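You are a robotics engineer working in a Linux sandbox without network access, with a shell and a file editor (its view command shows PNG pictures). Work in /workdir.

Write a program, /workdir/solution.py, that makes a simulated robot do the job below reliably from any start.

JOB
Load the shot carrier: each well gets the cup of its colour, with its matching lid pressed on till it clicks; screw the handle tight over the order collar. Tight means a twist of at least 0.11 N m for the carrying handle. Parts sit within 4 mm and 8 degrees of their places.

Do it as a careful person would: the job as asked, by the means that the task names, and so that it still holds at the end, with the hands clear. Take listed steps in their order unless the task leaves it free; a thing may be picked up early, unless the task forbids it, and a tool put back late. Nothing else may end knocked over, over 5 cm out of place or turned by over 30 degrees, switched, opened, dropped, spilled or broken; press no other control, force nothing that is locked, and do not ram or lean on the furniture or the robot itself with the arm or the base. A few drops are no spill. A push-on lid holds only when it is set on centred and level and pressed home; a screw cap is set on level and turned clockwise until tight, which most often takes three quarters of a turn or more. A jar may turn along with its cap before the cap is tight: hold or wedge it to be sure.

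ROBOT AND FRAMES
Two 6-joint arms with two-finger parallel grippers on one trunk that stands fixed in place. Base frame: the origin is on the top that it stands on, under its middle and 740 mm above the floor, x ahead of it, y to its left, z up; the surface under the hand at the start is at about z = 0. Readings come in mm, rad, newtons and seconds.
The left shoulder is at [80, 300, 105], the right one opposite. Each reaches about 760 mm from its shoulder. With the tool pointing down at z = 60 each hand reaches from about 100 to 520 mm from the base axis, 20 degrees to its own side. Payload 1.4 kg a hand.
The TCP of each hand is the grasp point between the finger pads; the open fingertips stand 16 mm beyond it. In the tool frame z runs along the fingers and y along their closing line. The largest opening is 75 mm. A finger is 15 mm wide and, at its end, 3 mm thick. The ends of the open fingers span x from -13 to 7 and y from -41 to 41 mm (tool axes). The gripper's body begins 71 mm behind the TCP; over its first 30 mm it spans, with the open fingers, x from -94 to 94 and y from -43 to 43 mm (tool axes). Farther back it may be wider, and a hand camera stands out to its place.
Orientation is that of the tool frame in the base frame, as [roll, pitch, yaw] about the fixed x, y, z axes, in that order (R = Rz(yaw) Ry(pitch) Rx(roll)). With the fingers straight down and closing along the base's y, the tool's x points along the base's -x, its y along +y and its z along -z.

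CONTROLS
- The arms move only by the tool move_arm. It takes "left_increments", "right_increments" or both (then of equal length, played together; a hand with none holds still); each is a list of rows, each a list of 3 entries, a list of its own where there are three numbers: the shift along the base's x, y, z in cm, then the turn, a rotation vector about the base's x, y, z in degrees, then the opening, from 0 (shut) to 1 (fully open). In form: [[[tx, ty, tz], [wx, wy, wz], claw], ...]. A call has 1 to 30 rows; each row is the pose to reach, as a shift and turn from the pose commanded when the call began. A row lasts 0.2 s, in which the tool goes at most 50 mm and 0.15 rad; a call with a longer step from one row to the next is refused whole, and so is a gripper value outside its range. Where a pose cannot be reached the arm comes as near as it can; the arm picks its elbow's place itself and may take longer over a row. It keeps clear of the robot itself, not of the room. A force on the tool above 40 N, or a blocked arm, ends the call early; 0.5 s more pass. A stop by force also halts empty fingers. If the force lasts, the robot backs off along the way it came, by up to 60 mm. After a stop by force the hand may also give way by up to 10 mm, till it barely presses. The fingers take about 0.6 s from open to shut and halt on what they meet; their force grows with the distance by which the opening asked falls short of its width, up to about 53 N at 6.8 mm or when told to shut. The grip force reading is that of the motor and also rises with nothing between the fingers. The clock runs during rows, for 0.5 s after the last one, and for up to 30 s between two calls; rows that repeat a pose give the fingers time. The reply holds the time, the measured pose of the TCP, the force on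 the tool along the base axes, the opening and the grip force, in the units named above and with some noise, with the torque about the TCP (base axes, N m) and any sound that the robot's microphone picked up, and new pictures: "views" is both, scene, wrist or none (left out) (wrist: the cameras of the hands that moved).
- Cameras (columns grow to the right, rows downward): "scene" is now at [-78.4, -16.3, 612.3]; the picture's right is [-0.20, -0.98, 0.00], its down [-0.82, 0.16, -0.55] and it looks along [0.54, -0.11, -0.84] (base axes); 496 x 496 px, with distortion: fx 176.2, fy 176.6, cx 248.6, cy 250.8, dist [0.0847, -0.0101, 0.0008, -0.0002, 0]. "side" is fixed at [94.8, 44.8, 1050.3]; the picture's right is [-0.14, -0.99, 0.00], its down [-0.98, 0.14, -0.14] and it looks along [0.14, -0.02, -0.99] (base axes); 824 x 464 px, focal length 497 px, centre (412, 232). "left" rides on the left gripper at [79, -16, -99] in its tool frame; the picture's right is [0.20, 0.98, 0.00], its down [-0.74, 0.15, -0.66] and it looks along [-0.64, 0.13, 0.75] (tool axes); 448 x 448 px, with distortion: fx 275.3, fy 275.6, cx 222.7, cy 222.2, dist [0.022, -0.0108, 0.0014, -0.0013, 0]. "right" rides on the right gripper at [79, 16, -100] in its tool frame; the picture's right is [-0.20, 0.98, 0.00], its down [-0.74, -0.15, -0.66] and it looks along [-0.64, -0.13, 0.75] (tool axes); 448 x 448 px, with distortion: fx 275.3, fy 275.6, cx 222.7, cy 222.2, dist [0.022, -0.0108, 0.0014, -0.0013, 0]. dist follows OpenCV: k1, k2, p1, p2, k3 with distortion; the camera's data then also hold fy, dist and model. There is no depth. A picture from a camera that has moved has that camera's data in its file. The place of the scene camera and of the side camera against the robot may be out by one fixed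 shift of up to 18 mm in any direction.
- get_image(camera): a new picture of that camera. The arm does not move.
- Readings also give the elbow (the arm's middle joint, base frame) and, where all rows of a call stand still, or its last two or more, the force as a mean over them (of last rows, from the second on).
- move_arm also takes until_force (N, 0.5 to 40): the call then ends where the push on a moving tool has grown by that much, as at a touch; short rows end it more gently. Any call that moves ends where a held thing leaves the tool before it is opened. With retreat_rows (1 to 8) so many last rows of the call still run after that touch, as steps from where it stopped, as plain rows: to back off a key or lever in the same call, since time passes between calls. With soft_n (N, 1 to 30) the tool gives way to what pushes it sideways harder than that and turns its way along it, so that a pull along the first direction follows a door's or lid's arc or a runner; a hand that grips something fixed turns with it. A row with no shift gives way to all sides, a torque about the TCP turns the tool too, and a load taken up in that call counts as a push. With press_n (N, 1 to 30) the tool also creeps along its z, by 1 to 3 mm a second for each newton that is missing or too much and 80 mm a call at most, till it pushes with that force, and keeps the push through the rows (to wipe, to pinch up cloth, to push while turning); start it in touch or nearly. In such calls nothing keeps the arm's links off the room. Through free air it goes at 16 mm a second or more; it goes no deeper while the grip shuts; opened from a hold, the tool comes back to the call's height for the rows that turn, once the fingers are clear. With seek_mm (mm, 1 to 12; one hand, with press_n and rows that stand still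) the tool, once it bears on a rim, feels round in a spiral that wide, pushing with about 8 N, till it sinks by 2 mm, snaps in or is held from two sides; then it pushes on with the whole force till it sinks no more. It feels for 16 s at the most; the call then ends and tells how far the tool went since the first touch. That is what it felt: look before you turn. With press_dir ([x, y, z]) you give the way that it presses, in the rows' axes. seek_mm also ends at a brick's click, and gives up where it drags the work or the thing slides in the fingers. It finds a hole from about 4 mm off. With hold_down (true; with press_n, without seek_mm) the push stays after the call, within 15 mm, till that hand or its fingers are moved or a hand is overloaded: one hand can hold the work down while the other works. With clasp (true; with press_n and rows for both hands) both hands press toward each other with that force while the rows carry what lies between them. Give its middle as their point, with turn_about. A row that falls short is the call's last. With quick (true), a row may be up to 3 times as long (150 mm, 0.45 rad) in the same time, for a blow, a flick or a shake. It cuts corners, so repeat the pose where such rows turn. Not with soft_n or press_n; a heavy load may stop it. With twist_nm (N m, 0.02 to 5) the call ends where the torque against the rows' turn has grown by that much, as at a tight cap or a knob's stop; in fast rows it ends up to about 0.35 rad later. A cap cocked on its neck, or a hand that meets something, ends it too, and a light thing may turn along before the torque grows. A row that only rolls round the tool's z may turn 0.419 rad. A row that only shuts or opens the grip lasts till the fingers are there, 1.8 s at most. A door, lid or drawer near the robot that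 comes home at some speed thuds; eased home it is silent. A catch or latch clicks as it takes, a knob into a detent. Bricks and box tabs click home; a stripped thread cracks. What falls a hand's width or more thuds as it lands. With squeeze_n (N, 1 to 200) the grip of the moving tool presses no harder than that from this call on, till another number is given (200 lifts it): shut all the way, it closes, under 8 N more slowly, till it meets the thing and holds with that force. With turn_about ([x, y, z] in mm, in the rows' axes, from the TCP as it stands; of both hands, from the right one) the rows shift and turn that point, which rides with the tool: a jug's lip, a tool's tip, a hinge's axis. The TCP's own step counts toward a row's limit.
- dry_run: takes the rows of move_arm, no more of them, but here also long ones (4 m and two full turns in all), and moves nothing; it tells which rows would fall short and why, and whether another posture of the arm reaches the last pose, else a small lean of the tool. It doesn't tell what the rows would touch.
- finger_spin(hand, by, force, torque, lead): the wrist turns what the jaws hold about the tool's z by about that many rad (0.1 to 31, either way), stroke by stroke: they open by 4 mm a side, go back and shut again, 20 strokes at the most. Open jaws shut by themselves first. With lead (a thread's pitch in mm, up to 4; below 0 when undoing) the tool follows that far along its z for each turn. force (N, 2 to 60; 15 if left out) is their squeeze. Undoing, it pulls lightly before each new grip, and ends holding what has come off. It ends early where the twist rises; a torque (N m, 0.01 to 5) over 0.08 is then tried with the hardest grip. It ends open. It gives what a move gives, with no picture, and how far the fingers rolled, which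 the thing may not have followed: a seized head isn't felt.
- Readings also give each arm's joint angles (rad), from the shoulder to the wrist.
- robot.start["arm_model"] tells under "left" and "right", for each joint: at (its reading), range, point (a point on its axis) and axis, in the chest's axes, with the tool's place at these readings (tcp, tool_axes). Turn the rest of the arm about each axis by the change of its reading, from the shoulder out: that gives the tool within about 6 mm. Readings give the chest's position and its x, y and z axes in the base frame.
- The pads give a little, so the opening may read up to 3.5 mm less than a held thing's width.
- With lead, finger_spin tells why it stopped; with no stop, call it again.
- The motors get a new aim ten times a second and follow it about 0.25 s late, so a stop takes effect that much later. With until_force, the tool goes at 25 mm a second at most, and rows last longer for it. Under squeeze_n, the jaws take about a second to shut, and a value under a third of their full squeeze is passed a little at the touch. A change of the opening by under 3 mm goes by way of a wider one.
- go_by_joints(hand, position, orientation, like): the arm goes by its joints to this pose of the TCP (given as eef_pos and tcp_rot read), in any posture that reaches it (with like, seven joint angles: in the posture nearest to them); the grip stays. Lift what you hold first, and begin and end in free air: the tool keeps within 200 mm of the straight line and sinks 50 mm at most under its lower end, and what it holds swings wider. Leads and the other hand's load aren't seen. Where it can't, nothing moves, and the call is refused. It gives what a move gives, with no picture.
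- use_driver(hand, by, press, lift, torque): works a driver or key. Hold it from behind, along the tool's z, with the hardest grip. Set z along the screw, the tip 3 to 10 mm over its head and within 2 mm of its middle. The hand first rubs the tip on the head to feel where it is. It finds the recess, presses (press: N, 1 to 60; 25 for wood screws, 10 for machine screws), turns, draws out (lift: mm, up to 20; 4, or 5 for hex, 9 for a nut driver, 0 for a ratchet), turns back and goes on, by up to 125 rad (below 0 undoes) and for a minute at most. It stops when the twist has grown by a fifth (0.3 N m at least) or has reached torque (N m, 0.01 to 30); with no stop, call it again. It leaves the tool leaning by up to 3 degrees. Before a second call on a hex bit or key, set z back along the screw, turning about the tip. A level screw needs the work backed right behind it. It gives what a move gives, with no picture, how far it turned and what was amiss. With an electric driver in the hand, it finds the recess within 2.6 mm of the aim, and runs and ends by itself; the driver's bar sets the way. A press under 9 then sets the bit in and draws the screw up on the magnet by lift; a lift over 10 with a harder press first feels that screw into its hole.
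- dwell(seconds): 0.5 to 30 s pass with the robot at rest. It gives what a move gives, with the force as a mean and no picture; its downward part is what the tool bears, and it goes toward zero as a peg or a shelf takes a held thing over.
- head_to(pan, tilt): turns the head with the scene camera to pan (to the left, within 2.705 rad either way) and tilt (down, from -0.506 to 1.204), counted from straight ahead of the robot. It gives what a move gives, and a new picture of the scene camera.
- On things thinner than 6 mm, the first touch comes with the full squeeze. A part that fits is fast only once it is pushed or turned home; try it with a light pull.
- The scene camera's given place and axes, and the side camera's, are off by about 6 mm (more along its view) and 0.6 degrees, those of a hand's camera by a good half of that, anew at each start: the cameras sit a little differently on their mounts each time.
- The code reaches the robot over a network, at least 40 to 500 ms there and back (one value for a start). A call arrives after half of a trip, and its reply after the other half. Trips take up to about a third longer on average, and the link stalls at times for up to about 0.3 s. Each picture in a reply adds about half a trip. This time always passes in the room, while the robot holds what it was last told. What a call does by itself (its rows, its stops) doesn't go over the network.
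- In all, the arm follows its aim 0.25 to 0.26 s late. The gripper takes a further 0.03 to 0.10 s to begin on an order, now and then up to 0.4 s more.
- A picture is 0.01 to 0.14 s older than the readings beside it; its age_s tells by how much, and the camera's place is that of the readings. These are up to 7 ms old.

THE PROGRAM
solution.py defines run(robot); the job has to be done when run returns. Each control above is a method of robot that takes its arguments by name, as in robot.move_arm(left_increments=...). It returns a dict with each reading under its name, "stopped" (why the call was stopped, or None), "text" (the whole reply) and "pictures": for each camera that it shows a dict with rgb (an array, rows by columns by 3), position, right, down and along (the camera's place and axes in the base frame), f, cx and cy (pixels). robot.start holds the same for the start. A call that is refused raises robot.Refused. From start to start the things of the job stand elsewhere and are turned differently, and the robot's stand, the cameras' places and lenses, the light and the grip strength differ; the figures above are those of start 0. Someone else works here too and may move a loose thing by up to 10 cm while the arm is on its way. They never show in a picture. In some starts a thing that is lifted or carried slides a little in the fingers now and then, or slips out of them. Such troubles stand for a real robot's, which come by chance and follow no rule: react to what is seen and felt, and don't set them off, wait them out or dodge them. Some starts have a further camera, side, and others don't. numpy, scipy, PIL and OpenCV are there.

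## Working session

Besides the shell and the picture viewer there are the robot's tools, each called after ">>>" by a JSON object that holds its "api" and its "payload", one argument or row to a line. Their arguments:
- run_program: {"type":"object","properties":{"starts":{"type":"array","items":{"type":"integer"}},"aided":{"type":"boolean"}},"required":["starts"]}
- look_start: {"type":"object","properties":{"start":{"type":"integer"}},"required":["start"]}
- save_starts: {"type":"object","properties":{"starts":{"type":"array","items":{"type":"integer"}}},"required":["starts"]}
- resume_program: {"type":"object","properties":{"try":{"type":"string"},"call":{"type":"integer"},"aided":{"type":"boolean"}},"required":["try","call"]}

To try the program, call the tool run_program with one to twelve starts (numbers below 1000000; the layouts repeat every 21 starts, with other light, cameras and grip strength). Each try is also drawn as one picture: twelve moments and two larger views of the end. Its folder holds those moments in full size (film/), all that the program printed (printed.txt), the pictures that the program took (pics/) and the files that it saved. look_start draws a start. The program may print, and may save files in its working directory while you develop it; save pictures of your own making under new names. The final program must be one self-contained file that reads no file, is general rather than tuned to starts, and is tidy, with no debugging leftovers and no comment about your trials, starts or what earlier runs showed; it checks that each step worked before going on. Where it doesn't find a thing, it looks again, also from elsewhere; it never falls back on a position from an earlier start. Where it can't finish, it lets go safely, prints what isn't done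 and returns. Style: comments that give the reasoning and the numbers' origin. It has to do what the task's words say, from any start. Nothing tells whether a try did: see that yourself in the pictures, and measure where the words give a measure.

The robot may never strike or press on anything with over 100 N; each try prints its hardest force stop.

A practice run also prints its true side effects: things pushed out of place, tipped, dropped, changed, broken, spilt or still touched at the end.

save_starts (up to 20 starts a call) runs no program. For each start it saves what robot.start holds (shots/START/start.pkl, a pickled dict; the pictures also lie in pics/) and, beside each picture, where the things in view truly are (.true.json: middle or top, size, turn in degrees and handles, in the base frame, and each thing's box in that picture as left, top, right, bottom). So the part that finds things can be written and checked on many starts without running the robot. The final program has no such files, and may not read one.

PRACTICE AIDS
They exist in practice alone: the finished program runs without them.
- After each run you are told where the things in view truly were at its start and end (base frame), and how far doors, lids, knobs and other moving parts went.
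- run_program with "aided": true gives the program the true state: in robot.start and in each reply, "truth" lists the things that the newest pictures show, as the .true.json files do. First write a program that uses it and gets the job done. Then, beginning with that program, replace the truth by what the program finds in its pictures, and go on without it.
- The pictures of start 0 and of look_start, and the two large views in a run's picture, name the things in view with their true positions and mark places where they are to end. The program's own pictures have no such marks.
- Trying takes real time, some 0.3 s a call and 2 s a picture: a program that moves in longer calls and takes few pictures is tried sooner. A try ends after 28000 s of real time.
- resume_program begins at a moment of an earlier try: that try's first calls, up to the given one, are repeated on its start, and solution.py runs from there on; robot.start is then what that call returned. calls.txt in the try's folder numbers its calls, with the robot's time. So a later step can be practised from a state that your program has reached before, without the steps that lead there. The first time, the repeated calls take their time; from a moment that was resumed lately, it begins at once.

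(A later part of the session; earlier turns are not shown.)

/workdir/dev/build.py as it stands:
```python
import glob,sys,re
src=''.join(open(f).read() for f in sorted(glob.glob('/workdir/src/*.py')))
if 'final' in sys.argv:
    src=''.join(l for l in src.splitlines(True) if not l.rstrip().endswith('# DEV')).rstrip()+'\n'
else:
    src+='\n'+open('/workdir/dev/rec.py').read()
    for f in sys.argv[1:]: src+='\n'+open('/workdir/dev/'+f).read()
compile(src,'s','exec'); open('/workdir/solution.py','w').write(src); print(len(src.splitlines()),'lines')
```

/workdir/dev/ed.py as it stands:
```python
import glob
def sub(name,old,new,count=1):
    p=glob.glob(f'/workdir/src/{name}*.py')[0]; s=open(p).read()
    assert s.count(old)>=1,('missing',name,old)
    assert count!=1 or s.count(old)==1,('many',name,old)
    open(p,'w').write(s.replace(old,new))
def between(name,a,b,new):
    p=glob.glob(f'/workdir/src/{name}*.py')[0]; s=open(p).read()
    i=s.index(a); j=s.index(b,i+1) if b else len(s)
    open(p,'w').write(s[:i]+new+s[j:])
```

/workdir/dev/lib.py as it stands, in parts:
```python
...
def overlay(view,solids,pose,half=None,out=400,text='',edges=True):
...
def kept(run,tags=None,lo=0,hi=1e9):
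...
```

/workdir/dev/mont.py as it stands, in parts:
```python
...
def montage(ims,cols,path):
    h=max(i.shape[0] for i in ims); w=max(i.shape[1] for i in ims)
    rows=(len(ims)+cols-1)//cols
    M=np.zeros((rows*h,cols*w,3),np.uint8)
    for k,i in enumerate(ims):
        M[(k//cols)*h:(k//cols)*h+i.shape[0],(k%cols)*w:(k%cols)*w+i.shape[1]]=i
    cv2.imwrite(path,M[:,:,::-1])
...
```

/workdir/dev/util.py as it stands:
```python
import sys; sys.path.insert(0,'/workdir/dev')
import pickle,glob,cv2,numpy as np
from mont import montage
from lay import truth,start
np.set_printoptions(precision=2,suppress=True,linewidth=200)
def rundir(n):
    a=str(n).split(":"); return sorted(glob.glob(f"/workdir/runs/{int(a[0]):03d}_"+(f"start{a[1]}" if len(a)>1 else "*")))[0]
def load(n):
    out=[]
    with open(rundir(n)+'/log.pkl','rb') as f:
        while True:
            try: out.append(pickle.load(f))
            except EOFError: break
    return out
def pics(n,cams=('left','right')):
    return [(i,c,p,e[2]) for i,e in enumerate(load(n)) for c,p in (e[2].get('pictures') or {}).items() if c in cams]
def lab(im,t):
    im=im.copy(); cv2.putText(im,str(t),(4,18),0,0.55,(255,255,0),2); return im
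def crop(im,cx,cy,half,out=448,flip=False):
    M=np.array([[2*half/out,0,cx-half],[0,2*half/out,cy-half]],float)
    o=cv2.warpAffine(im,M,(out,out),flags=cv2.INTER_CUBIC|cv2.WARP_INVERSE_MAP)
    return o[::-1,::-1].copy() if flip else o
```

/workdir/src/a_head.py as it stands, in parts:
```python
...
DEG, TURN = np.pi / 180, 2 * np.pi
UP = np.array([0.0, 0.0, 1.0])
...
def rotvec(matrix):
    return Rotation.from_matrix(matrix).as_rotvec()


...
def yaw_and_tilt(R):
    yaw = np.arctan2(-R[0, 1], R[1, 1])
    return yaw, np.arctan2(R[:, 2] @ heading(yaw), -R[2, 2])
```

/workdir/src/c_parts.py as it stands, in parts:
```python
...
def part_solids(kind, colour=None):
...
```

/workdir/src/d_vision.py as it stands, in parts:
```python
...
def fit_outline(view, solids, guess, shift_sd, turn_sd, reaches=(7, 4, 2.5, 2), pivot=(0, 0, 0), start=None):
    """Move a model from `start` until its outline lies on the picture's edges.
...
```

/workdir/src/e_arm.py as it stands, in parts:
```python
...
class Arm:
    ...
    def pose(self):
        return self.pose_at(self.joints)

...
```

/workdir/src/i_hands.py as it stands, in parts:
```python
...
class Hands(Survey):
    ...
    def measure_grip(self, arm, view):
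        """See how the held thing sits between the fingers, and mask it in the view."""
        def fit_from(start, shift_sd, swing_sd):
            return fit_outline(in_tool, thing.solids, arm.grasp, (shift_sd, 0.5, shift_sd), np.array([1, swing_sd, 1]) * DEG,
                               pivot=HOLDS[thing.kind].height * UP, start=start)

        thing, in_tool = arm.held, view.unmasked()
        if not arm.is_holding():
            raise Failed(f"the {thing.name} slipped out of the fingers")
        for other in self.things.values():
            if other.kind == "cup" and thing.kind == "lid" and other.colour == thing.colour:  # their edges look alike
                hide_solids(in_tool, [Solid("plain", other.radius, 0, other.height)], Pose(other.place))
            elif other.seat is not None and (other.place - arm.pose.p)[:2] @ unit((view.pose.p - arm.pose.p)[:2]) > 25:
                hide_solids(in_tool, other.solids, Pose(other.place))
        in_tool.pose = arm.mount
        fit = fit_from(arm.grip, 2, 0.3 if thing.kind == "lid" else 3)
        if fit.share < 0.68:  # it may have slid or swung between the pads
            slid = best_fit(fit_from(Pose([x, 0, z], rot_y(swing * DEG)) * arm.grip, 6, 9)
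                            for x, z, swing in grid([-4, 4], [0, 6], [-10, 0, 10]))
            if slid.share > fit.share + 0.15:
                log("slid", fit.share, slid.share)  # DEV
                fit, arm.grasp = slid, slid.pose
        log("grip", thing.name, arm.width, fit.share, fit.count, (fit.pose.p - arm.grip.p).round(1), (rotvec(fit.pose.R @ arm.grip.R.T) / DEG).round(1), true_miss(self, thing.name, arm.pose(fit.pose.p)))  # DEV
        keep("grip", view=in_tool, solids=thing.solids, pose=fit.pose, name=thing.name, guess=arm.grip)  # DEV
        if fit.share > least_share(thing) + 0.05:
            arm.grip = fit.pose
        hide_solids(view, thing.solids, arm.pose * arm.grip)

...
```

```bash
cd /workdir/dev; ./o 26:22 settle | sed -n '/^\[19[0-9]/,/^\[250/p' | cut -c1-130 | head -64; ./o 26:56 | sed -n '/^\[325/,/^\[350/p' | cut -c1-130 | head -30
```

```text
[191 528s] locate yellow cup 0.83 115 [0.9 -1.1 0.2] [623.1 -85.4 0.2] T[-2 -1 0] t0
[193 532s] locate yellow cup 0.81 107 [-2.4 0.4 1.4] [620.7 -85. 1.6] T[1 -2 -2] t0
[193 532s] grasp miss [-1.29 0.88 4.31]
[195 539s] gripped 47.40 16.20
[196 541s] ! move_arm {stopped: stopped in row 4 (right hand): the held thing left the tool; the commanded pose is now the measure
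[196 541s] FAILED the right arm did not get there: stopped in row 4 (right hand): the held thing left the tool; the commanded pose
[204 559s] seek yellow cup 0 3 [615. -70. 0.] 0.77 T[3 1 0] t0
[204 559s] plan yellow cup 21.62 right 40.00 23.25 74.00 39.41
[206 565s] locate yellow cup 0.83 115 [3.9 1.8 1.3] [619. -68.6 1.3] T[-1 -1 -1] t0
[208 569s] locate yellow cup 0.89 124 [-0.6 0.9 -0.6] [618.4 -67.7 0.7] T[-1 -2 -1] t0
[210 574s] locate yellow cup 0.78 102 [-1. -0.4 0.5] [617.4 -68.1 1.1] T[0 -2 -1] t0
[210 574s] grasp miss [-1.11 -1.11 3.7 ]
[212 581s] gripped 47.40 16.10
[214 583s] grip yellow cup 47.40 0.68 88 [0.9 -0.4 -0.2] [-0.1 2.4 0.1] T[-1 -2 -2] t0
[216 589s] grip yellow cup 47.40 0.79 81 [-2.5 -0.4 2.3] [-0.1 -0.4 0.1] T[-4 -4 -2] t2
[216 589s] carrier 0.83 449 [-2.4 0.2 -0.1] [-0.3 0.1 -0.4]
[216 589s] line up [-5.2 -1.6 -63.8]
[218 594s] slid 0.53 0.86
[218 594s] grip yellow cup 47.40 0.86 56 [6.7 1.3 -4.5] [-0.6 9.5 0.6] T[1 2 -1] t2
[218 594s] carrier 0.81 292 [0.7 -0.7 0. ] [-0.1 -0.3 0.1]
[218 594s] line up [9.1 3.2 -18.6]
[220 599s] grip yellow cup 47.40 0.86 61 [-0.9 -0.3 0.4] [0.1 -1.3 -0.1] T[-3 -3 -6] t11
[220 599s] carrier 0.73 274 [-0.6 0.6 0.1] [-0.2 -0.1 0.2]
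[220 599s] line up [0.4 0.9 -20.5]
[222 603s] grip yellow cup 47.40 0.92 80 [-1.8 -0.4 1.5] [0. -0.8 -0. ] T[-5 -3 -5] t10
[222 603s] carrier 0.83 307 [0. 0.6 -0.1] [-0. -0.2 0.1]
[222 603s] line up [-2.1 -0.6 -22.5]
[224 608s] grip yellow cup 47.40 0.83 96 [-2.1 -0.1 1.2] [0.1 -1.9 -0.1] T[-6 -3 -6] t9
[224 608s] carrier 0.81 312 [0.1 -0.1 -0. ] [0. -0.2 0.1]
[224 608s] line up [-1.3 -1.7 -21.1]
[226 612s] grip yellow cup 47.40 0.80 82 [-0.3 -0.5 0.5] [0.7 0.4 -0.7] T[-7 -4 -5] t8
[226 612s] carrier 0.86 331 [0.4 0.1 -0.2] [0.2 -0.3 -0.3]
[226 612s] line up [-0.9 -0.7 -22.2]
[227 616s] lowered to 7.00 [1.8 -1. 7.7] [-4.7, -1.3, -2.4] T[-4 -2 3] t8
[228 619s] lowered to -3 [4.1 -0.9 2.6] [-3.2, -1.3, 0.3] T[-3 -2 -2] t8
[230 624s] let go yellow cup T[-5 -2 -2] t0
[231 626s] carrier 0.79 439 [-1. 0.1 -0.3] [0.1 0.1 0.3]
[231 626s] seated? yellow cup 0.83 108 0.17 T[-2 0 0] t0
[231 626s] relay handle [210. -210. 0.] right 0.00
[233 657s] locate handle 0.87 113 [9.5 8.6 -1. ] [85.6 -164.2 -1. ] T[-5 5 1] t0
[235 662s] locate handle 0.82 102 [-0.3 -0.3 0.2] [85.3 -164.5 -0.9] T[-4 5 1] t0
[237 667s] locate handle 0.77 102 [0.3 0.1 0.2] [85.6 -164.3 -0.7] T[-5 5 1] t0
[237 667s] grasp miss [0.36 0.86 0.61]
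[238 669s] gripped 30.70 45.00
[240 671s] grip handle 30.70 0.83 110 [-0.6 0.7 0.6] [-0.8 -0.1 0. ] T[-4 4 1] t0
[243 684s] lowered to -4 [-0.7 -0.1 -2.6] [-0.8, 0.4, -0.6] T[-3 3 0] t1
[244 687s] lowered to -9 [-0.2 0.1 -2.9] [0.3, -0.1, 4.1] T[-3 3 0] t1
[246 691s] let go handle T[-1 3 3] t0
[248 694s] plan red lid 18.94 right 15.00 59.90 75.00 36.59
[250 700s] locate red lid 0.99 77 [3.1 2.6 1.3] [73.9 -125.1 1.3] T[-4 4 -1] t0
[325 759s] carrier 0.81 264 [-0.5 -2.2 0.9] [-0.2 0.3 -0.1]
[325 759s] screw 385 T 0.03 drag 0.25 lag 0.54 [-3, -4.4, 4.6] z38 t0 y-109 c[455, -5, 4]
[327 761s] carrier 0.80 269 [0. -0.9 0.9] [-0.2 0.3 -0.1]
[327 761s] screw 389 T 0.05 drag 0.28 lag 0.36 [-3.7, -3.5, 4.4] z38 t0 y-113 c[455, -5, 4]
[331 773s] settle right [-0.5 0.1 -1.2] [0. 3. -1. 3. -2. -3.]
[333 776s] carrier search 0.32 0.80
[333 776s] carrier 0.80 229 [-0.6 9.8 2.4] [-0.5 -0.4 0.6]
[335 779s] carrier 0.75 246 [-0.3 -0.9 0.8] [-0.7 0.2 0.1]
[335 779s] screw 413 T 0.05 drag 0.05 lag -0.27 [-0.6, -0.3, 6.5] z38 t0 y-138 c[455, -5, 4]
[337 782s] carrier 0.77 301 [1. -2.9 0.6] [-0.6 0.2 -0.4]
[337 782s] screw 437 T 0.08 drag 0.43 lag -0.55 [0.5, -2.7, 7.4] z38 t0 y-162 c[455, -5, 4]
[339 785s] carrier 0.80 265 [0.3 -2.9 0.4] [-0.6 0.2 -0.1]
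[339 785s] screw 461 T 0.05 drag 0.37 lag -0.24 [-2.7, -4.9, 4.6] z38 t0 y174 c[455, -5, 4]
[341 788s] carrier 0.81 260 [-0.6 -2.6 1.1] [-0.4 0.5 -0.1]
[341 788s] screw 485 T 0.06 drag 0.33 lag -0.33 [-4.3, -5, 3.8] z38 t0 y150 c[455, -5, 4]
[343 790s] carrier 0.78 273 [-0.2 -0.5 1.2] [-0.2 0.5 0.1]
[343 790s] screw 489 T 0.07 drag 0.11 lag 0.45 [-4.4, -4.2, 4.2] z38 t0 y147 c[455, -5, 4]
[347 802s] settle right [-1.1 0.9 -3.2] [3. -2. 15. -11. 1. 4.]
[349 804s] carrier search 0.10 0.76
[349 804s] carrier 0.76 208 [1.1 10.2 2.3] [-0.5 -0.4 1.8]
[351 808s] carrier 0.80 266 [-0.2 -1.5 0.9] [-0.7 0.2 -0.1]
[351 808s] screw 513 T 0.08 drag 0.11 lag -0.35 [1.3, -1.2, 5.1] z38 t0 y122 c[456, -5, 5]
[353 811s] carrier 0.83 299 [1.4 -3. 0.8] [-0.7 0.1 -0.4]
[353 811s] screw 537 T 0.06 drag 0.46 lag -0.44 [1.5, -1.1, 7.3] z38 t0 y97 c[456, -5, 5]
[355 814s] carrier 0.83 265 [0.3 -2.9 0.9] [-0.6 0.2 -0.1]
[355 814s] screw 561 T 0.08 drag 0.39 lag 0.01 [-2.6, -4.4, 5] z38 t0 y74 c[456, -5, 5]
[357 817s] carrier 0.80 260 [-0.2 -2.5 1.6] [-0.6 0.5 0.1]
[357 817s] screw 585 T 0.01 drag 0.14 lag 0.38 [-4.3, -3.3, 4.6] z38 t0 y50 c[456, -5, 5]
[359 820s] carrier 0.77 267 [0.1 -0.6 1.6] [-0.5 0.4 0.1]
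[359 820s] screw 589 T 0.14 drag -0.02 lag 0.24 [0, -0.1, 5] z38 t0 y46 c[457, -5, 5]
```

```bash
cd /workdir/dev; for r in 18 19 25 26; do ./o $r | grep -E "==|slid 0|grip " | grep -A3 -B1 "slid 0" | cut -c1-110; done | head -70; cat > t42.py <<'E'
from lib import *
ims=[]
for k in kept('26:22',['grip'],214,226):
    ims.append(overlay(k.view,k.solids,k.pose,half=75,out=380,text=str(k.n)))
montage(ims,4,'../out/m.png')
E
python3 t42.py
```

```text
[127 320s] grip green cup 47.10 0.81 112 [-0.9 1.2 0.7] [-0.1 -0.2 0.1] T[-3 3 1] t1
[129 328s] slid 0.28 0.81
[129 328s] grip green cup 47.80 0.81 114 [4.2 0.5 7.2] [-0.7 -0.6 0.3] T[-3 2 0] t2
[131 333s] grip green cup 47.30 0.82 116 [0.1 0.7 -0.4] [-0.7 -0.3 0.3] T[-4 -1 -1] t1
[133 338s] grip green cup 47.30 0.82 116 [-0.1 0. 0.1] [0. -0.1 -0. ] T[-2 2 0] t0
--
[105 299s] grip yellow cup 46.60 0.84 117 [-1.1 1.7 1.2] [-0.7 -0.3 0.2] T[9 2 -3] t1
[108 314s] slid 0.46 0.77
[108 314s] grip yellow cup 47.20 0.77 106 [-7.2 0.8 12.1] [-0.1 -12.3 0. ] T[-3 11 -5] t11
[131 384s] grip yellow cup 46.60 0.77 108 [-1.5 1.8 1.6] [-0.4 -0.5 0.2] T[8 -1 -2] t1
[134 400s] grip yellow cup 46.60 0.89 124 [0.9 -0.3 -0.9] [-0.2 -0. 0.1] T[-2 2 0] t1
--
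[245 644s] grip yellow lid 54.10 0.69 36 [0.2 0. -0.1] [-0.6 0. 0.4] T[-1 0 -1] t3
[247 648s] slid 0.65 0.81
[247 648s] grip yellow lid 54.10 0.81 44 [0.2 -0.2 0.7] [1. -2.2 -0.7] T[1 -1 -1] t2
[249 653s] grip yellow lid 54.10 0.79 41 [0.1 -0.1 -0.3] [-0.8 -0.2 0.4] T[-1 0 -3] t4
[270 714s] grip handle 30.60 0.82 119 [-0.1 -0.2 -0.3] [-0.1 -0.2 0. ] T[6 0 2] t0
[231 568s] grip green lid 54.80 0.92 45 [-0.1 -0. 0.1] [-0. 0. 0.] T[0 0 0] t1
[253 619s] slid 0.41 0.84
[253 619s] grip handle 30.30 0.84 124 [7.3 -0.5 17.9] [0.2 -0.8 -0.1] T[-2 0 0] t1
[256 632s] grip handle 30.30 0.83 122 [0.2 0.3 -0.1] [-0.2 0. 0.1] T[1 -2 1] t1
[258 636s] grip handle 30.30 0.85 116 [0.4 -0.1 -0.1] [0.1 0.2 -0.1] T[0 2 1] t1
[216 589s] grip yellow cup 47.40 0.79 81 [-2.5 -0.4 2.3] [-0.1 -0.4 0.1] T[-4 -4 -2] t2
[218 594s] slid 0.53 0.86
[218 594s] grip yellow cup 47.40 0.86 56 [6.7 1.3 -4.5] [-0.6 9.5 0.6] T[1 2 -1] t2
[220 599s] grip yellow cup 47.40 0.86 61 [-0.9 -0.3 0.4] [0.1 -1.3 -0.1] T[-3 -3 -6] t11
[222 603s] grip yellow cup 47.40 0.92 80 [-1.8 -0.4 1.5] [0. -0.8 -0. ] T[-5 -3 -5] t10
--
[232 567s] grip green lid 54.30 0.92 70 [-0.3 -2.8 0.5] [0.1 0.1 -0.1] T[5 -8 -2] t0
[234 574s] slid 0.60 0.78
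[234 574s] grip green lid 54.30 0.78 42 [1.1 0.1 -0.4] [0.4 2. -0.2] T[-2 7 -1] t0
[236 578s] grip green lid 54.30 0.80 41 [0.3 -0. -0.1] [-0.1 0. 0.1] T[1 0 -2] t1
[238 582s] grip green lid 54.30 0.79 42 [0.1 -0. -0.1] [0.4 -0.2 -0.3] T[1 0 -2] t2
```

View /workdir/out/m.png

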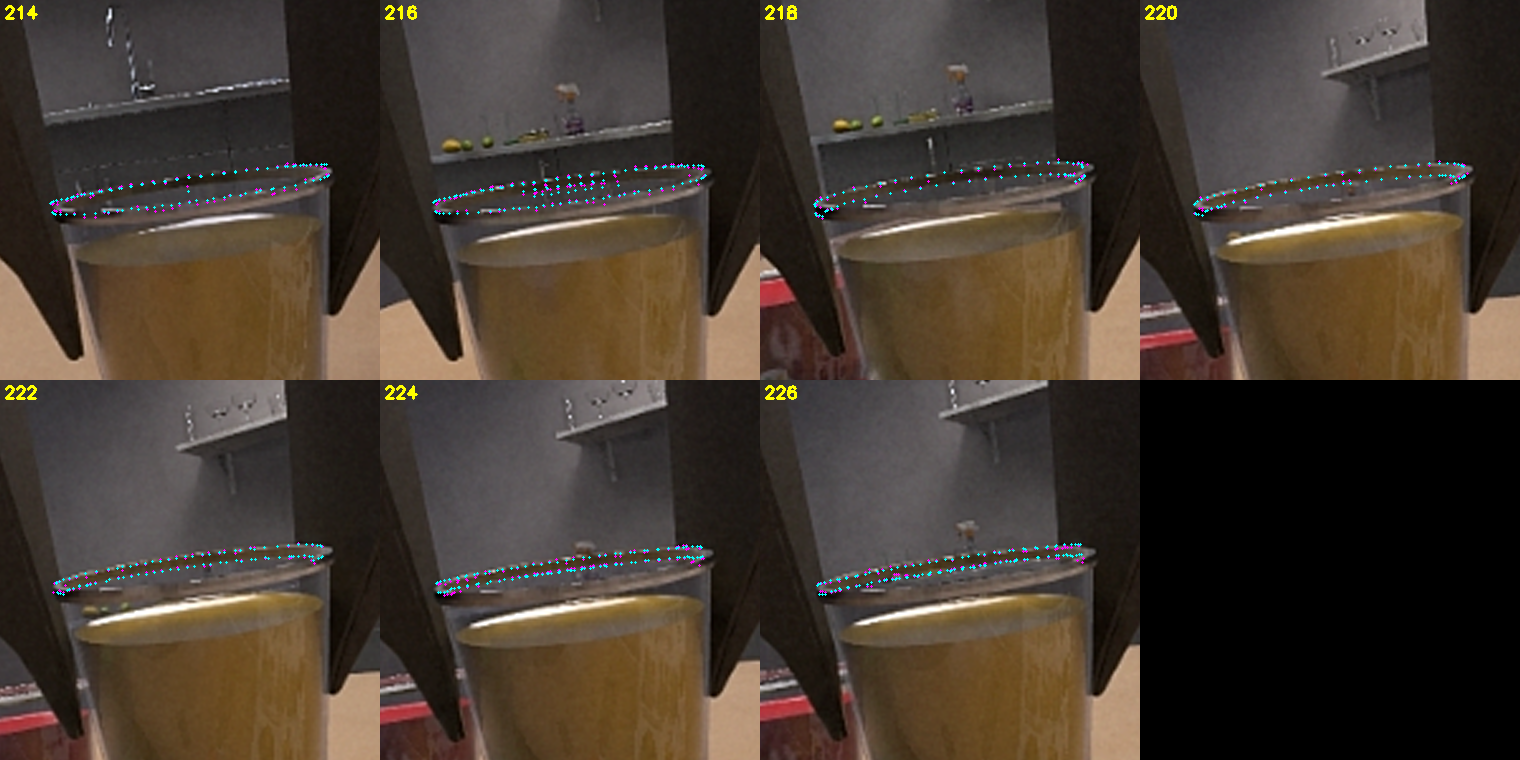

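```bash
cd /workdir/dev; cat > t43.py <<'E'
from lib import *
def variants(c):
    base=part_solids('cup',c)
    return {'old':base,'clear':[base[0],base[1],base[3]],'clear22':[base[0],base[1]._replace(radius=22.6),base[3]]}
out={}
for run in ['26:%d'%s for s in (22,33,39,56)]+['25:%d'%s for s in (22,30,32,21,23,40,41,26)]+['24:1','19:1']:
    seqs={}
    for k in kept(run,['grip']):
        if 'cup' in k.name: seqs.setdefault(k.name,[]).append(k)
    for name,ks in seqs.items():
        g=ks[0].guess; tilt=yaw_and_tilt(g.R.T)[1]/DEG; line=f'{run:6} {name:11} {tilt:3.0f} n{len(ks)}'
        for v,sol in variants(name.split()[0]).items():
            fs=[]; st=g
            for k in ks:
                f=fit_outline(k.view,sol,g,(2,.5,2),np.array([1,3,1])*DEG,pivot=51*UP,start=st); st=f.pose; fs.append(f)
            P=np.array([g.R.T@(f.pose.p-g.p) for f in fs]); sw=np.array([rotvec(f.pose.R@g.R.T)[1]/DEG for f in fs])
            line+=f' | {min(f.share for f in fs):.2f} {np.mean([f.count for f in fs]):3.0f} x{P[:,0].mean():5.1f}~{P[:,0].std():.1f} sw{sw.mean():5.1f}~{sw.std():.1f}'
            out.setdefault(v,[]).append([min(f.share for f in fs),P[:,0].mean(),P[:,0].std(),sw.mean(),sw.std()])
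        if tilt>17: print(line)
for v,a in out.items(): print(v,np.mean(a,0),np.std(a,0))
E
python3 t43.py
```

```text
26:22  red cup      20 n4 | 0.79 114 x  0.8~0.2 sw -1.4~0.7 | 0.69 120 x  0.9~0.3 sw -1.4~0.7 | 0.70 119 x  0.9~0.3 sw -1.4~0.7
26:22  green cup    40 n5 | 0.79  98 x -0.2~0.3 sw -0.4~0.0 | 0.65 111 x -0.4~0.5 sw -0.3~0.1 | 0.65 111 x -0.3~0.4 sw -0.2~0.1
26:22  yellow cup   39 n7 | 0.52  83 x -3.3~1.4 sw  7.4~2.4 | 0.45  99 x -6.3~2.6 sw  5.8~1.4 | 0.46  93 x -6.2~2.8 sw  5.8~1.4
26:33  red cup      20 n4 | 0.75 111 x  0.9~0.4 sw -0.8~0.1 | 0.65 116 x  0.3~1.2 sw -0.6~0.3 | 0.66 116 x  0.3~1.2 sw -0.6~0.3
26:33  yellow cup   25 n4 | 0.72 108 x  2.2~0.1 sw -1.1~0.1 | 0.60 113 x  1.8~0.5 sw -1.0~0.1 | 0.61 114 x  1.8~0.5 sw -1.0~0.1
26:56  yellow cup   20 n5 | 0.82 124 x  1.4~0.4 sw -1.1~0.6 | 0.71 130 x  1.4~0.3 sw -1.1~0.6 | 0.71 130 x  1.4~0.3 sw -1.1~0.6
26:56  green cup    30 n4 | 0.77 108 x -2.2~0.2 sw  0.6~0.1 | 0.62 110 x -2.3~0.2 sw  0.6~0.1 | 0.62 110 x -2.3~0.2 sw  0.6~0.1
25:22  red cup      20 n4 | 0.83 119 x -0.4~0.3 sw  0.1~0.1 | 0.73 126 x -0.2~0.3 sw  0.1~0.1 | 0.73 125 x -0.3~0.3 sw  0.1~0.1
25:22  green cup    40 n4 | 0.83  99 x  1.1~0.2 sw -0.4~0.0 | 0.66 103 x  1.0~0.1 sw -0.4~0.0 | 0.67 103 x  1.0~0.1 sw -0.4~0.0
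25:22  yellow cup   40 n5 | 0.72  96 x  2.0~0.9 sw -1.1~0.7 | 0.56 104 x  1.3~1.0 sw -0.8~0.7 | 0.55 103 x  1.3~1.1 sw -0.8~0.7
25:32  red cup      25 n3 | 0.81 115 x  0.8~0.3 sw -0.6~0.1 | 0.69 119 x  0.8~0.1 sw -0.6~0.1 | 0.68 118 x  0.7~0.0 sw -0.6~0.0
25:32  green cup    25 n3 | 0.76 109 x  1.0~0.2 sw -0.5~0.1 | 0.64 113 x  0.7~0.0 sw -0.5~0.0 | 0.65 114 x  0.7~0.0 sw -0.5~0.0
25:21  yellow cup   30 n4 | 0.75 104 x  1.2~0.4 sw -0.3~0.2 | 0.62 112 x  0.4~0.1 sw -0.2~0.2 | 0.64 112 x  0.4~0.1 sw -0.2~0.2
25:23  yellow cup   30 n4 | 0.73 109 x -0.2~1.3 sw  0.2~0.2 | 0.61 114 x -0.5~1.2 sw  0.1~0.2 | 0.62 113 x -0.4~1.1 sw  0.1~0.2
25:40  green cup    20 n4 | 0.88 129 x  0.6~0.2 sw  0.0~0.1 | 0.75 134 x  0.4~0.2 sw  0.1~0.1 | 0.75 133 x  0.4~0.3 sw  0.1~0.1
25:40  yellow cup   35 n4 | 0.84 114 x -0.9~0.2 sw -0.1~0.1 | 0.67 114 x -1.0~0.2 sw -0.1~0.1 | 0.68 114 x -1.0~0.2 sw -0.1~0.1
25:40  red cup      20 n4 | 0.77 123 x -0.1~0.2 sw -0.2~0.1 | 0.68 129 x -0.1~0.2 sw -0.2~0.1 | 0.69 129 x -0.1~0.3 sw -0.2~0.1
25:41  yellow cup   20 n3 | 0.76 115 x  0.4~0.4 sw -0.3~0.1 | 0.69 125 x  0.2~0.6 sw -0.2~0.1 | 0.71 126 x  0.2~0.5 sw -0.2~0.1
25:41  red cup      25 n4 | 0.79 115 x  0.6~0.2 sw -0.3~0.1 | 0.67 118 x  0.4~0.2 sw -0.2~0.1 | 0.68 118 x  0.4~0.2 sw -0.2~0.1
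25:26  green cup    20 n4 | 0.87 125 x  0.5~0.3 sw -0.3~0.1 | 0.75 129 x  0.5~0.3 sw -0.3~0.1 | 0.76 129 x  0.5~0.3 sw -0.3~0.1
25:26  red cup      20 n4 | 0.82 117 x  1.3~0.1 sw -0.3~0.2 | 0.70 120 x  1.4~0.2 sw -0.3~0.2 | 0.70 120 x  1.4~0.2 sw -0.3~0.2
25:26  yellow cup   20 n4 | 0.81 118 x -0.1~1.0 sw  0.0~0.3 | 0.67 116 x -1.1~0.5 sw  0.2~0.2 | 0.68 117 x -1.1~0.4 sw  0.2~0.1
24:1   yellow cup   40 n5 | 0.78 102 x  0.5~0.3 sw  0.0~0.7 | 0.61 106 x  0.4~0.2 sw -0.0~0.6 | 0.61 105 x  0.4~0.2 sw -0.0~0.6
19:1   red cup      20 n7 | 0.77 111 x  1.5~0.9 sw -2.4~1.7 | 0.66 117 x  1.6~0.9 sw -2.4~1.7 | 0.68 117 x  1.7~0.9 sw -2.4~1.7
19:1   green cup    40 n5 | 0.67  94 x  0.6~0.7 sw  1.9~0.2 | 0.43 102 x  0.6~1.3 sw  0.1~1.3 | 0.45 102 x  0.7~1.2 sw  0.1~1.3
old [ 0.8   0.33  0.38 -0.07  0.28] [0.07 1.02 0.31 1.37 0.46]
clear [ 0.68  0.01  0.47 -0.09  0.28] [0.08 1.31 0.52 1.1  0.39]
clear22 [ 0.69  0.    0.45 -0.09  0.28] [0.08 1.31 0.5  1.1  0.39]
```

```bash
cd /workdir/dev; cat > /tmp/e.py <<'E'
from ed import *
sub('i_h','if slid.share > fit.share + 0.15:','if slid.share > fit.share + 0.15 and slid.count > 1.2 * fit.count:')
E
PYTHONPATH=. python3 /tmp/e.py; python3 build.py; df -h /workdir | tail -1; du -sh ../runs
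```

```text
1826 lines
/dev/vda        252G  6.2G   76G   8% /
4.6G	../runs
```

>>> {"api": "run_program", "payload": {
  "starts": [105,106,107,108,109,110,111,112,113,114,115,116],
  "aided": true
}}

```text
start 105: the program ran to its end; ended at 1160 s after 481 calls; force stops 0; side effects: none; picture: runs/027_start105/film.png
truly, at the start (base frame, mm): shot carrier middle [400.0, -102.0, 25.0], turned -70.0 degrees; green shot cup middle [301.0, 46.0, 26.0], turned 18.0 degrees; yellow shot cup middle [203.0, 221.0, 26.0], turned -10.0 degrees; red shot cup middle [218.0, -145.0, 26.0], turned 55.0 degrees; order collar middle [402.0, -263.0, 10.0], turned -35.0 degrees; green shot lid middle [426.0, -465.0, 6.0], turned -27.0 degrees; yellow shot lid middle [207.0, 45.0, 6.0], turned -46.0 degrees; red shot lid middle [588.0, -286.0, 6.0], turned 3.0 degrees; carrying handle middle [248.0, -291.0, 52.0], turned 93.0 degrees; blue shot cup middle [420.0, 230.0, 26.0], turned -90.0 degrees; blue shot lid middle [400.0, -330.0, 6.0], turned -90.0 degrees; leaflet middle [644.0, 41.0, 133.0], turned -91.0 degrees
truly, at the end (base frame, mm): shot carrier middle [401.0, -101.0, 25.0], turned -70.0 degrees; green shot cup middle [391.0, -151.0, 42.0], turned -13.0 degrees; yellow shot cup middle [448.0, -86.0, 42.0], turned -169.0 degrees; red shot cup middle [363.0, -69.0, 42.0], turned 49.0 degrees; order collar middle [400.0, -102.0, 26.0], turned -22.0 degrees; green shot lid middle [391.0, -151.0, 66.0], turned 20.0 degrees; yellow shot lid middle [448.0, -86.0, 66.0], turned -83.0 degrees; red shot lid middle [363.0, -69.0, 66.0], turned 38.0 degrees; carrying handle middle [401.0, -101.0, 88.0], turned 166.0 degrees; blue shot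 lid middle [400.0, -330.0, 6.0], turned -90.0 degrees; blue shot cup middle [420.0, 230.0, 26.0], turned -90.0 degrees
The carrier is loaded and its handle is tight.

start 106: the program ran to its end; ended at 1309 s after 537 calls; force stops 0; side effects: none; picture: runs/027_start106/film.png
truly, at the start (base frame, mm): shot carrier middle [415.0, -53.0, 25.0], turned -169.0 degrees; green shot cup middle [600.0, 57.0, 26.0], turned -107.0 degrees; yellow shot cup middle [767.0, 37.0, 26.0], turned -104.0 degrees; red shot cup middle [511.0, -194.0, 26.0], turned -122.0 degrees; order collar middle [309.0, -210.0, 10.0], turned 114.0 degrees; green shot lid middle [255.0, 5.0, 6.0], turned -146.0 degrees; yellow shot lid middle [276.0, 154.0, 6.0], turned -166.0 degrees; red shot lid middle [76.0, -123.0, 6.0], turned -44.0 degrees; carrying handle middle [87.0, -160.0, 52.0], turned 127.0 degrees; leaflet middle [444.0, -357.0, 133.0], turned -180.0 degrees; blue shot lid middle [170.0, -100.0, 6.0], turned 180.0 degrees; blue shot cup middle [730.0, -120.0, 26.0], turned 180.0 degrees
truly, at the end (base frame, mm): shot carrier middle [415.0, -52.0, 25.0], turned -170.0 degrees; green shot cup middle [367.0, -35.0, 42.0], turned -126.0 degrees; yellow shot cup middle [423.0, -102.0, 42.0], turned -90.0 degrees; red shot cup middle [452.0, -21.0, 42.0], turned -99.0 degrees; order collar middle [414.0, -52.0, 26.0], turned 178.0 degrees; green shot lid middle [367.0, -35.0, 66.0], turned -164.0 degrees; yellow shot lid middle [423.0, -102.0, 66.0], turned 164.0 degrees; red shot lid middle [452.0, -21.0, 66.0], turned -71.0 degrees; carrying handle middle [415.0, -52.0, 88.0], turned 175.0 degrees; blue shot lid middle [170.0, -100.0, 6.0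], turned 180.0 degrees; leaflet middle [444.0, -357.0, 133.0], turned -180.0 degrees
The carrier is loaded and its handle is tight.

start 107: the program ran to its end; ended at 1027 s after 421 calls; force stops 0; side effects: none; picture: runs/027_start107/film.png
truly, at the start (base frame, mm): shot carrier middle [402.0, -62.0, 25.0], turned -76.0 degrees; green shot cup middle [183.0, -126.0, 26.0], turned 92.0 degrees; yellow shot cup middle [398.0, 135.0, 26.0], turned 12.0 degrees; red shot cup middle [336.0, 215.0, 26.0], turned -108.0 degrees; order collar middle [413.0, -248.0, 10.0], turned -150.0 degrees; green shot lid middle [274.0, 133.0, 6.0], turned -95.0 degrees; yellow shot lid middle [226.0, -233.0, 6.0], turned -86.0 degrees; red shot lid middle [254.0, -338.0, 6.0], turned 111.0 degrees; carrying handle middle [143.0, -219.0, 52.0], turned -147.0 degrees; blue shot cup middle [420.0, 230.0, 26.0], turned -90.0 degrees; blue shot lid middle [400.0, -330.0, 6.0], turned -90.0 degrees; leaflet middle [630.0, 2.0, 133.0], turned -89.0 degrees
truly, at the end (base frame, mm): shot carrier middle [401.0, -62.0, 25.0], turned -76.0 degrees; green shot cup middle [387.0, -111.0, 42.0], turned 85.0 degrees; yellow shot cup middle [449.0, -50.0, 42.0], turned -4.0 degrees; red shot cup middle [366.0, -27.0, 42.0], turned -139.0 degrees; order collar middle [402.0, -62.0, 26.0], turned -103.0 degrees; green shot lid middle [387.0, -111.0, 66.0], turned -129.0 degrees; yellow shot lid middle [449.0, -50.0, 66.0], turned -14.0 degrees; red shot lid middle [366.0, -27.0, 66.0], turned 175.0 degrees; carrying handle middle [401.0, -62.0, 88.0], turned -46.0 degrees; blue shot lid middle [400.0, -330.0, 6.0], turned -90.0 degrees; blue shot cup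 middle [420.0, 230.0, 26.0], turned -90.0 degrees
The carrier is loaded and its handle is tight.

start 108: the program ran to its end; ended at 902 s after 414 calls; force stops 0; side effects: none; picture: runs/027_start108/film.png
truly, at the start (base frame, mm): shot carrier middle [286.0, -36.0, 25.0], turned -88.0 degrees; green shot cup middle [149.0, -158.0, 26.0], turned 46.0 degrees; yellow shot cup middle [348.0, 106.0, 26.0], turned -14.0 degrees; red shot cup middle [184.0, 196.0, 26.0], turned -65.0 degrees; order collar middle [480.0, -283.0, 10.0], turned 122.0 degrees; green shot lid middle [423.0, -110.0, 6.0], turned 126.0 degrees; yellow shot lid middle [203.0, 106.0, 6.0], turned -135.0 degrees; red shot lid middle [300.0, -191.0, 6.0], turned -25.0 degrees; carrying handle middle [129.0, 9.0, 52.0], turned 97.0 degrees; blue shot cup middle [370.0, 280.0, 26.0], turned -90.0 degrees; blue shot lid middle [350.0, -280.0, 6.0], turned -90.0 degrees; leaflet middle [598.0, 15.0, 133.0], turned -93.0 degrees
truly, at the end (base frame, mm): shot carrier middle [286.0, -35.0, 25.0], turned -88.0 degrees; green shot cup middle [261.0, -80.0, 42.0], turned 67.0 degrees; yellow shot cup middle [335.0, -33.0, 42.0], turned -36.0 degrees; red shot cup middle [259.0, 7.0, 42.0], turned -120.0 degrees; order collar middle [286.0, -35.0, 26.0], turned 159.0 degrees; green shot lid middle [261.0, -80.0, 66.0], turned 96.0 degrees; yellow shot lid middle [335.0, -33.0, 66.0], turned -132.0 degrees; red shot lid middle [259.0, 7.0, 66.0], turned 7.0 degrees; carrying handle middle [286.0, -35.0, 88.0], turned 110.0 degrees; blue shot lid middle [350.0, -280.0, 6.0], turned -90.0 degrees; blue shot cup middle [370.0, 280.0, 26.0], turned -90.0 degrees
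The carrier is loaded and its handle is tight.

start 109: the program ran to its end; ended at 1441 s after 560 calls; force stops 0; side effects: none; picture: runs/027_start109/film.png
truly, at the start (base frame, mm): shot carrier middle [439.0, -59.0, 25.0], turned -6.0 degrees; green shot cup middle [417.0, 92.0, 26.0], turned 56.0 degrees; yellow shot cup middle [245.0, 185.0, 26.0], turned -129.0 degrees; red shot cup middle [254.0, 46.0, 26.0], turned 100.0 degrees; order collar middle [480.0, -342.0, 10.0], turned 73.0 degrees; green shot lid middle [599.0, -378.0, 6.0], turned -5.0 degrees; yellow shot lid middle [342.0, -219.0, 6.0], turned 64.0 degrees; red shot lid middle [256.0, -97.0, 6.0], turned -156.0 degrees; carrying handle middle [314.0, -20.0, 52.0], turned 172.0 degrees; blue shot lid middle [400.0, -380.0, 6.0], turned -90.0 degrees; blue shot cup middle [420.0, 180.0, 26.0], turned -90.0 degrees; leaflet middle [658.0, -87.0, 133.0], turned -88.0 degrees
truly, at the end (base frame, mm): shot carrier middle [439.0, -59.0, 25.0], turned -6.0 degrees; green shot cup middle [478.0, -90.0, 42.0], turned 50.0 degrees; yellow shot cup middle [443.0, -10.0, 42.0], turned -149.0 degrees; red shot cup middle [392.0, -80.0, 42.0], turned 45.0 degrees; order collar middle [439.0, -60.0, 26.0], turned 172.0 degrees; green shot lid middle [478.0, -90.0, 66.0], turned -11.0 degrees; yellow shot lid middle [443.0, -10.0, 66.0], turned 84.0 degrees; red shot lid middle [392.0, -80.0, 66.0], turned -170.0 degrees; carrying handle middle [382.0, -24.0, 24.0], turned -74.0 degrees; blue shot lid middle [400.0, -380.0, 6.0], turned -90.0 degrees; blue shot cup middle [420.0, 180.0, 26.0], turned -90.0 degrees
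truly, parts that move: white pizza box lid flap turns from 90 (shut) to 0 (open) degrees: 0 at the start, 0 to 0 on the way, 0 at the end
Stopped: the handle is not where it was.  Not loaded: handle.

start 110: the program ran to its end; ended at 956 s after 437 calls; force stops 0; side effects: none; picture: runs/027_start110/film.png
truly, at the start (base frame, mm): shot carrier middle [409.0, -107.0, 25.0], turned -175.0 degrees; green shot cup middle [203.0, 260.0, 26.0], turned -137.0 degrees; yellow shot cup middle [372.0, 101.0, 26.0], turned -25.0 degrees; red shot cup middle [279.0, 159.0, 26.0], turned -108.0 degrees; order collar middle [313.0, -285.0, 10.0], turned 11.0 degrees; green shot lid middle [492.0, 99.0, 6.0], turned -19.0 degrees; yellow shot lid middle [268.0, -162.0, 6.0], turned 174.0 degrees; red shot lid middle [475.0, -363.0, 6.0], turned 89.0 degrees; carrying handle middle [299.0, -428.0, 52.0], turned -15.0 degrees; blue shot cup middle [420.0, 230.0, 26.0], turned -90.0 degrees; blue shot lid middle [400.0, -330.0, 6.0], turned -90.0 degrees; leaflet middle [660.0, -72.0, 133.0], turned -92.0 degrees
truly, at the end (base frame, mm): shot carrier middle [406.0, -105.0, 25.0], turned 179.0 degrees; green shot cup middle [363.0, -79.0, 42.0], turned 138.0 degrees; yellow shot cup middle [405.0, -155.0, 42.0], turned -59.0 degrees; red shot cup middle [449.0, -81.0, 42.0], turned -147.0 degrees; order collar middle [407.0, -105.0, 26.0], turned 1.0 degrees; green shot lid middle [363.0, -79.0, 66.0], turned -51.0 degrees; yellow shot lid middle [405.0, -155.0, 66.0], turned 157.0 degrees; red shot lid middle [449.0, -81.0, 66.0], turned 123.0 degrees; carrying handle middle [406.0, -105.0, 88.0], turned 71.0 degrees; blue shot lid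 middle [400.0, -330.0, 6.0], turned -90.0 degrees; blue shot cup middle [420.0, 230.0, 26.0], turned -90.0 degrees
The carrier is loaded and its handle is tight.

start 111: the program ran to its end; ended at 1068 s after 430 calls; force stops 0; side effects: none; picture: runs/027_start111/film.png
truly, at the start (base frame, mm): shot carrier middle [273.0, 0.0, 25.0], turned 45.0 degrees; green shot cup middle [72.0, 144.0, 26.0], turned 123.0 degrees; yellow shot cup middle [226.0, 195.0, 26.0], turned -153.0 degrees; red shot cup middle [375.0, 190.0, 26.0], turned 138.0 degrees; order collar middle [484.0, -222.0, 10.0], turned 115.0 degrees; green shot lid middle [490.0, -382.0, 6.0], turned -119.0 degrees; yellow shot lid middle [267.0, -191.0, 6.0], turned -163.0 degrees; red shot lid middle [237.0, -329.0, 6.0], turned 25.0 degrees; carrying handle middle [443.0, 99.0, 52.0], turned -93.0 degrees; blue shot cup middle [370.0, 280.0, 26.0], turned -90.0 degrees; blue shot lid middle [350.0, -280.0, 6.0], turned -90.0 degrees; leaflet middle [608.0, 29.0, 133.0], turned -92.0 degrees
truly, at the end (base frame, mm): shot carrier middle [273.0, 1.0, 25.0], turned 43.0 degrees; green shot cup middle [321.0, 12.0, 42.0], turned 138.0 degrees; yellow shot cup middle [239.0, 39.0, 42.0], turned 171.0 degrees; red shot cup middle [258.0, -47.0, 42.0], turned 113.0 degrees; order collar middle [274.0, 2.0, 26.0], turned -159.0 degrees; green shot lid middle [321.0, 12.0, 66.0], turned -59.0 degrees; yellow shot lid middle [239.0, 39.0, 66.0], turned -129.0 degrees; red shot lid middle [258.0, -47.0, 66.0], turned 116.0 degrees; carrying handle middle [273.0, 1.0, 88.0], turned -86.0 degrees; blue shot cup middle [370.0, 280.0, 26.0], turned -90.0 degrees;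 blue shot lid middle [350.0, -280.0, 6.0], turned -90.0 degrees
The carrier is loaded and its handle is tight.

start 112: the program ran to its end; ended at 972 s after 425 calls; force stops 0; side effects: none; picture: runs/027_start112/film.png
truly, at the start (base frame, mm): shot carrier middle [251.0, 144.0, 25.0], turned 17.0 degrees; green shot cup middle [164.0, -151.0, 26.0], turned 113.0 degrees; yellow shot cup middle [270.0, -47.0, 26.0], turned -114.0 degrees; red shot cup middle [451.0, 175.0, 26.0], turned 117.0 degrees; order collar middle [348.0, -33.0, 10.0], turned 61.0 degrees; green shot lid middle [460.0, 47.0, 6.0], turned -162.0 degrees; yellow shot lid middle [236.0, -304.0, 6.0], turned -11.0 degrees; red shot lid middle [367.0, -170.0, 6.0], turned -132.0 degrees; carrying handle middle [273.0, -206.0, 52.0], turned -94.0 degrees; blue shot cup middle [420.0, 280.0, 26.0], turned -90.0 degrees; blue shot lid middle [400.0, -280.0, 6.0], turned -90.0 degrees; leaflet middle [658.0, -16.0, 133.0], turned -91.0 degrees
truly, at the end (base frame, mm): shot carrier middle [251.0, 145.0, 25.0], turned 14.0 degrees; green shot cup middle [298.0, 131.0, 42.0], turned -177.0 degrees; yellow shot cup middle [239.0, 193.0, 42.0], turned -80.0 degrees; red shot cup middle [215.0, 110.0, 42.0], turned 60.0 degrees; order collar middle [251.0, 145.0, 26.0], turned 93.0 degrees; green shot lid middle [298.0, 131.0, 66.0], turned -168.0 degrees; yellow shot lid middle [239.0, 193.0, 66.0], turned 11.0 degrees; red shot lid middle [215.0, 110.0, 66.0], turned -47.0 degrees; carrying handle middle [251.0, 145.0, 88.0], turned -35.0 degrees; blue shot cup middle [420.0, 280.0, 26.0], turned -90.0 degrees; blue shot lid middle [400.0, -280.0, 6.0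], turned -90.0 degrees
The carrier is loaded and its handle is tight.

start 113: the program ran to its end; ended at 930 s after 405 calls; force stops 0; side effects: none; picture: runs/027_start113/film.png
truly, at the start (base frame, mm): shot carrier middle [439.0, 121.0, 25.0], turned -49.0 degrees; green shot cup middle [327.0, 36.0, 26.0], turned -6.0 degrees; yellow shot cup middle [320.0, 230.0, 26.0], turned 175.0 degrees; red shot cup middle [423.0, 347.0, 26.0], turned 84.0 degrees; order collar middle [332.0, -88.0, 10.0], turned 16.0 degrees; green shot lid middle [230.0, -84.0, 6.0], turned -111.0 degrees; yellow shot lid middle [202.0, 137.0, 6.0], turned -136.0 degrees; red shot lid middle [110.0, 99.0, 6.0], turned -64.0 degrees; carrying handle middle [51.0, -136.0, 52.0], turned -106.0 degrees; blue shot lid middle [191.0, -163.0, 6.0], turned -135.0 degrees; blue shot cup middle [601.0, 219.0, 26.0], turned -135.0 degrees; leaflet middle [566.0, -117.0, 133.0], turned -138.0 degrees
truly, at the end (base frame, mm): shot carrier middle [439.0, 122.0, 25.0], turned -50.0 degrees; green shot cup middle [448.0, 72.0, 42.0], turned 9.0 degrees; yellow shot cup middle [476.0, 154.0, 42.0], turned 171.0 degrees; red shot cup middle [392.0, 138.0, 42.0], turned 48.0 degrees; order collar middle [439.0, 122.0, 26.0], turned 61.0 degrees; green shot lid middle [448.0, 72.0, 66.0], turned -77.0 degrees; yellow shot lid middle [476.0, 154.0, 66.0], turned -96.0 degrees; red shot lid middle [392.0, 138.0, 66.0], turned -20.0 degrees; carrying handle middle [439.0, 122.0, 88.0], turned 37.0 degrees; blue shot lid middle [191.0, -163.0, 6.0], turned -135.0 degrees; blue shot cup middle [601.0, 219.0, 26.0], turned -135.0 degrees
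The carrier is loaded and its handle is tight.

start 114: the program ran to its end; ended at 917 s after 420 calls; force stops 0; side effects: none; picture: runs/027_start114/film.png
truly, at the start (base frame, mm): shot carrier middle [173.0, 41.0, 25.0], turned -60.0 degrees; green shot cup middle [363.0, 114.0, 26.0], turned 12.0 degrees; yellow shot cup middle [346.0, -60.0, 26.0], turned -73.0 degrees; red shot cup middle [470.0, 191.0, 26.0], turned 73.0 degrees; order collar middle [488.0, 46.0, 10.0], turned -8.0 degrees; green shot lid middle [580.0, -279.0, 6.0], turned 94.0 degrees; yellow shot lid middle [438.0, -58.0, 6.0], turned 79.0 degrees; red shot lid middle [207.0, -206.0, 6.0], turned 157.0 degrees; carrying handle middle [430.0, 22.0, 52.0], turned -53.0 degrees; blue shot cup middle [420.0, 330.0, 26.0], turned -90.0 degrees; blue shot lid middle [400.0, -230.0, 6.0], turned -90.0 degrees; leaflet middle [659.0, 60.0, 133.0], turned -90.0 degrees
truly, at the end (base frame, mm): shot carrier middle [175.0, 41.0, 25.0], turned -64.0 degrees; green shot cup middle [172.0, -10.0, 42.0], turned -31.0 degrees; yellow shot cup middle [220.0, 62.0, 42.0], turned -52.0 degrees; red shot cup middle [133.0, 67.0, 42.0], turned 7.0 degrees; order collar middle [176.0, 40.0, 26.0], turned -140.0 degrees; green shot lid middle [172.0, -10.0, 66.0], turned 157.0 degrees; yellow shot lid middle [220.0, 62.0, 66.0], turned 59.0 degrees; red shot lid middle [133.0, 67.0, 66.0], turned -129.0 degrees; carrying handle middle [175.0, 41.0, 88.0], turned -50.0 degrees; blue shot cup middle [420.0, 330.0, 26.0], turned -90.0 degrees; blue shot lid middle [400.0, -230.0, 6.0], turned -90.0 degrees
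The carrier is loaded and its handle is tight.

start 115: the program ran to its end; ended at 995 s after 450 calls; force stops 0; side effects: none; picture: runs/027_start115/film.png
truly, at the start (base frame, mm): shot carrier middle [369.0, -18.0, 25.0], turned -81.0 degrees; green shot cup middle [290.0, 161.0, 26.0], turned 18.0 degrees; yellow shot cup middle [196.0, 89.0, 26.0], turned -2.0 degrees; red shot cup middle [403.0, 150.0, 26.0], turned 26.0 degrees; order collar middle [274.0, -190.0, 10.0], turned -35.0 degrees; green shot lid middle [270.0, -325.0, 6.0], turned -33.0 degrees; yellow shot lid middle [365.0, -207.0, 6.0], turned -16.0 degrees; red shot lid middle [128.0, -96.0, 6.0], turned 106.0 degrees; carrying handle middle [517.0, -69.0, 52.0], turned -127.0 degrees; blue shot cup middle [420.0, 230.0, 26.0], turned -90.0 degrees; blue shot lid middle [400.0, -330.0, 6.0], turned -90.0 degrees; leaflet middle [659.0, -40.0, 133.0], turned -90.0 degrees
truly, at the end (base frame, mm): shot carrier middle [366.0, -17.0, 25.0], turned -85.0 degrees; green shot cup middle [344.0, -63.0, 42.0], turned -7.0 degrees; yellow shot cup middle [415.0, -13.0, 42.0], turned -38.0 degrees; red shot cup middle [336.0, 24.0, 42.0], turned 29.0 degrees; order collar middle [366.0, -17.0, 26.0], turned -24.0 degrees; green shot lid middle [344.0, -63.0, 66.0], turned 20.0 degrees; yellow shot lid middle [415.0, -13.0, 66.0], turned 2.0 degrees; red shot lid middle [336.0, 24.0, 66.0], turned 137.0 degrees; carrying handle middle [366.0, -17.0, 88.0], turned -79.0 degrees; blue shot lid middle [400.0, -330.0, 6.0], turned -90.0 degrees; blue shot cup middle [420.0, 230.0, 26.0], turned -90.0 degrees
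The carrier is loaded and its handle is tight.

start 116: the program ran to its end; ended at 949 s after 441 calls; force stops 0; side effects: none; picture: runs/027_start116/film.png
truly, at the start (base frame, mm): shot carrier middle [342.0, -152.0, 25.0], turned 89.0 degrees; green shot cup middle [500.0, -37.0, 26.0], turned -65.0 degrees; yellow shot cup middle [152.0, 80.0, 26.0], turned 142.0 degrees; red shot cup middle [410.0, 22.0, 26.0], turned 158.0 degrees; order collar middle [361.0, -428.0, 10.0], turned 130.0 degrees; green shot lid middle [722.0, -398.0, 6.0], turned 97.0 degrees; yellow shot lid middle [307.0, -349.0, 6.0], turned 65.0 degrees; red shot lid middle [420.0, -398.0, 6.0], turned -51.0 degrees; carrying handle middle [535.0, -171.0, 52.0], turned -166.0 degrees; blue shot cup middle [276.0, 106.0, 26.0], turned -45.0 degrees; leaflet middle [634.0, 88.0, 133.0], turned -43.0 degrees; blue shot lid middle [658.0, -304.0, 6.0], turned -45.0 degrees
truly, at the end (base frame, mm): shot carrier middle [341.0, -152.0, 25.0], turned 88.0 degrees; green shot cup middle [367.0, -110.0, 42.0], turned -65.0 degrees; yellow shot cup middle [292.0, -150.0, 42.0], turned 96.0 degrees; red shot cup middle [366.0, -197.0, 42.0], turned 113.0 degrees; order collar middle [342.0, -152.0, 26.0], turned 152.0 degrees; green shot lid middle [367.0, -110.0, 66.0], turned 136.0 degrees; yellow shot lid middle [292.0, -150.0, 66.0], turned 109.0 degrees; red shot lid middle [366.0, -197.0, 66.0], turned -17.0 degrees; carrying handle middle [341.0, -152.0, 88.0], turned -113.0 degrees; blue shot cup middle [276.0, 106.0, 26.0], turned -45.0 degrees
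The carrier is loaded and its handle is tight.
```

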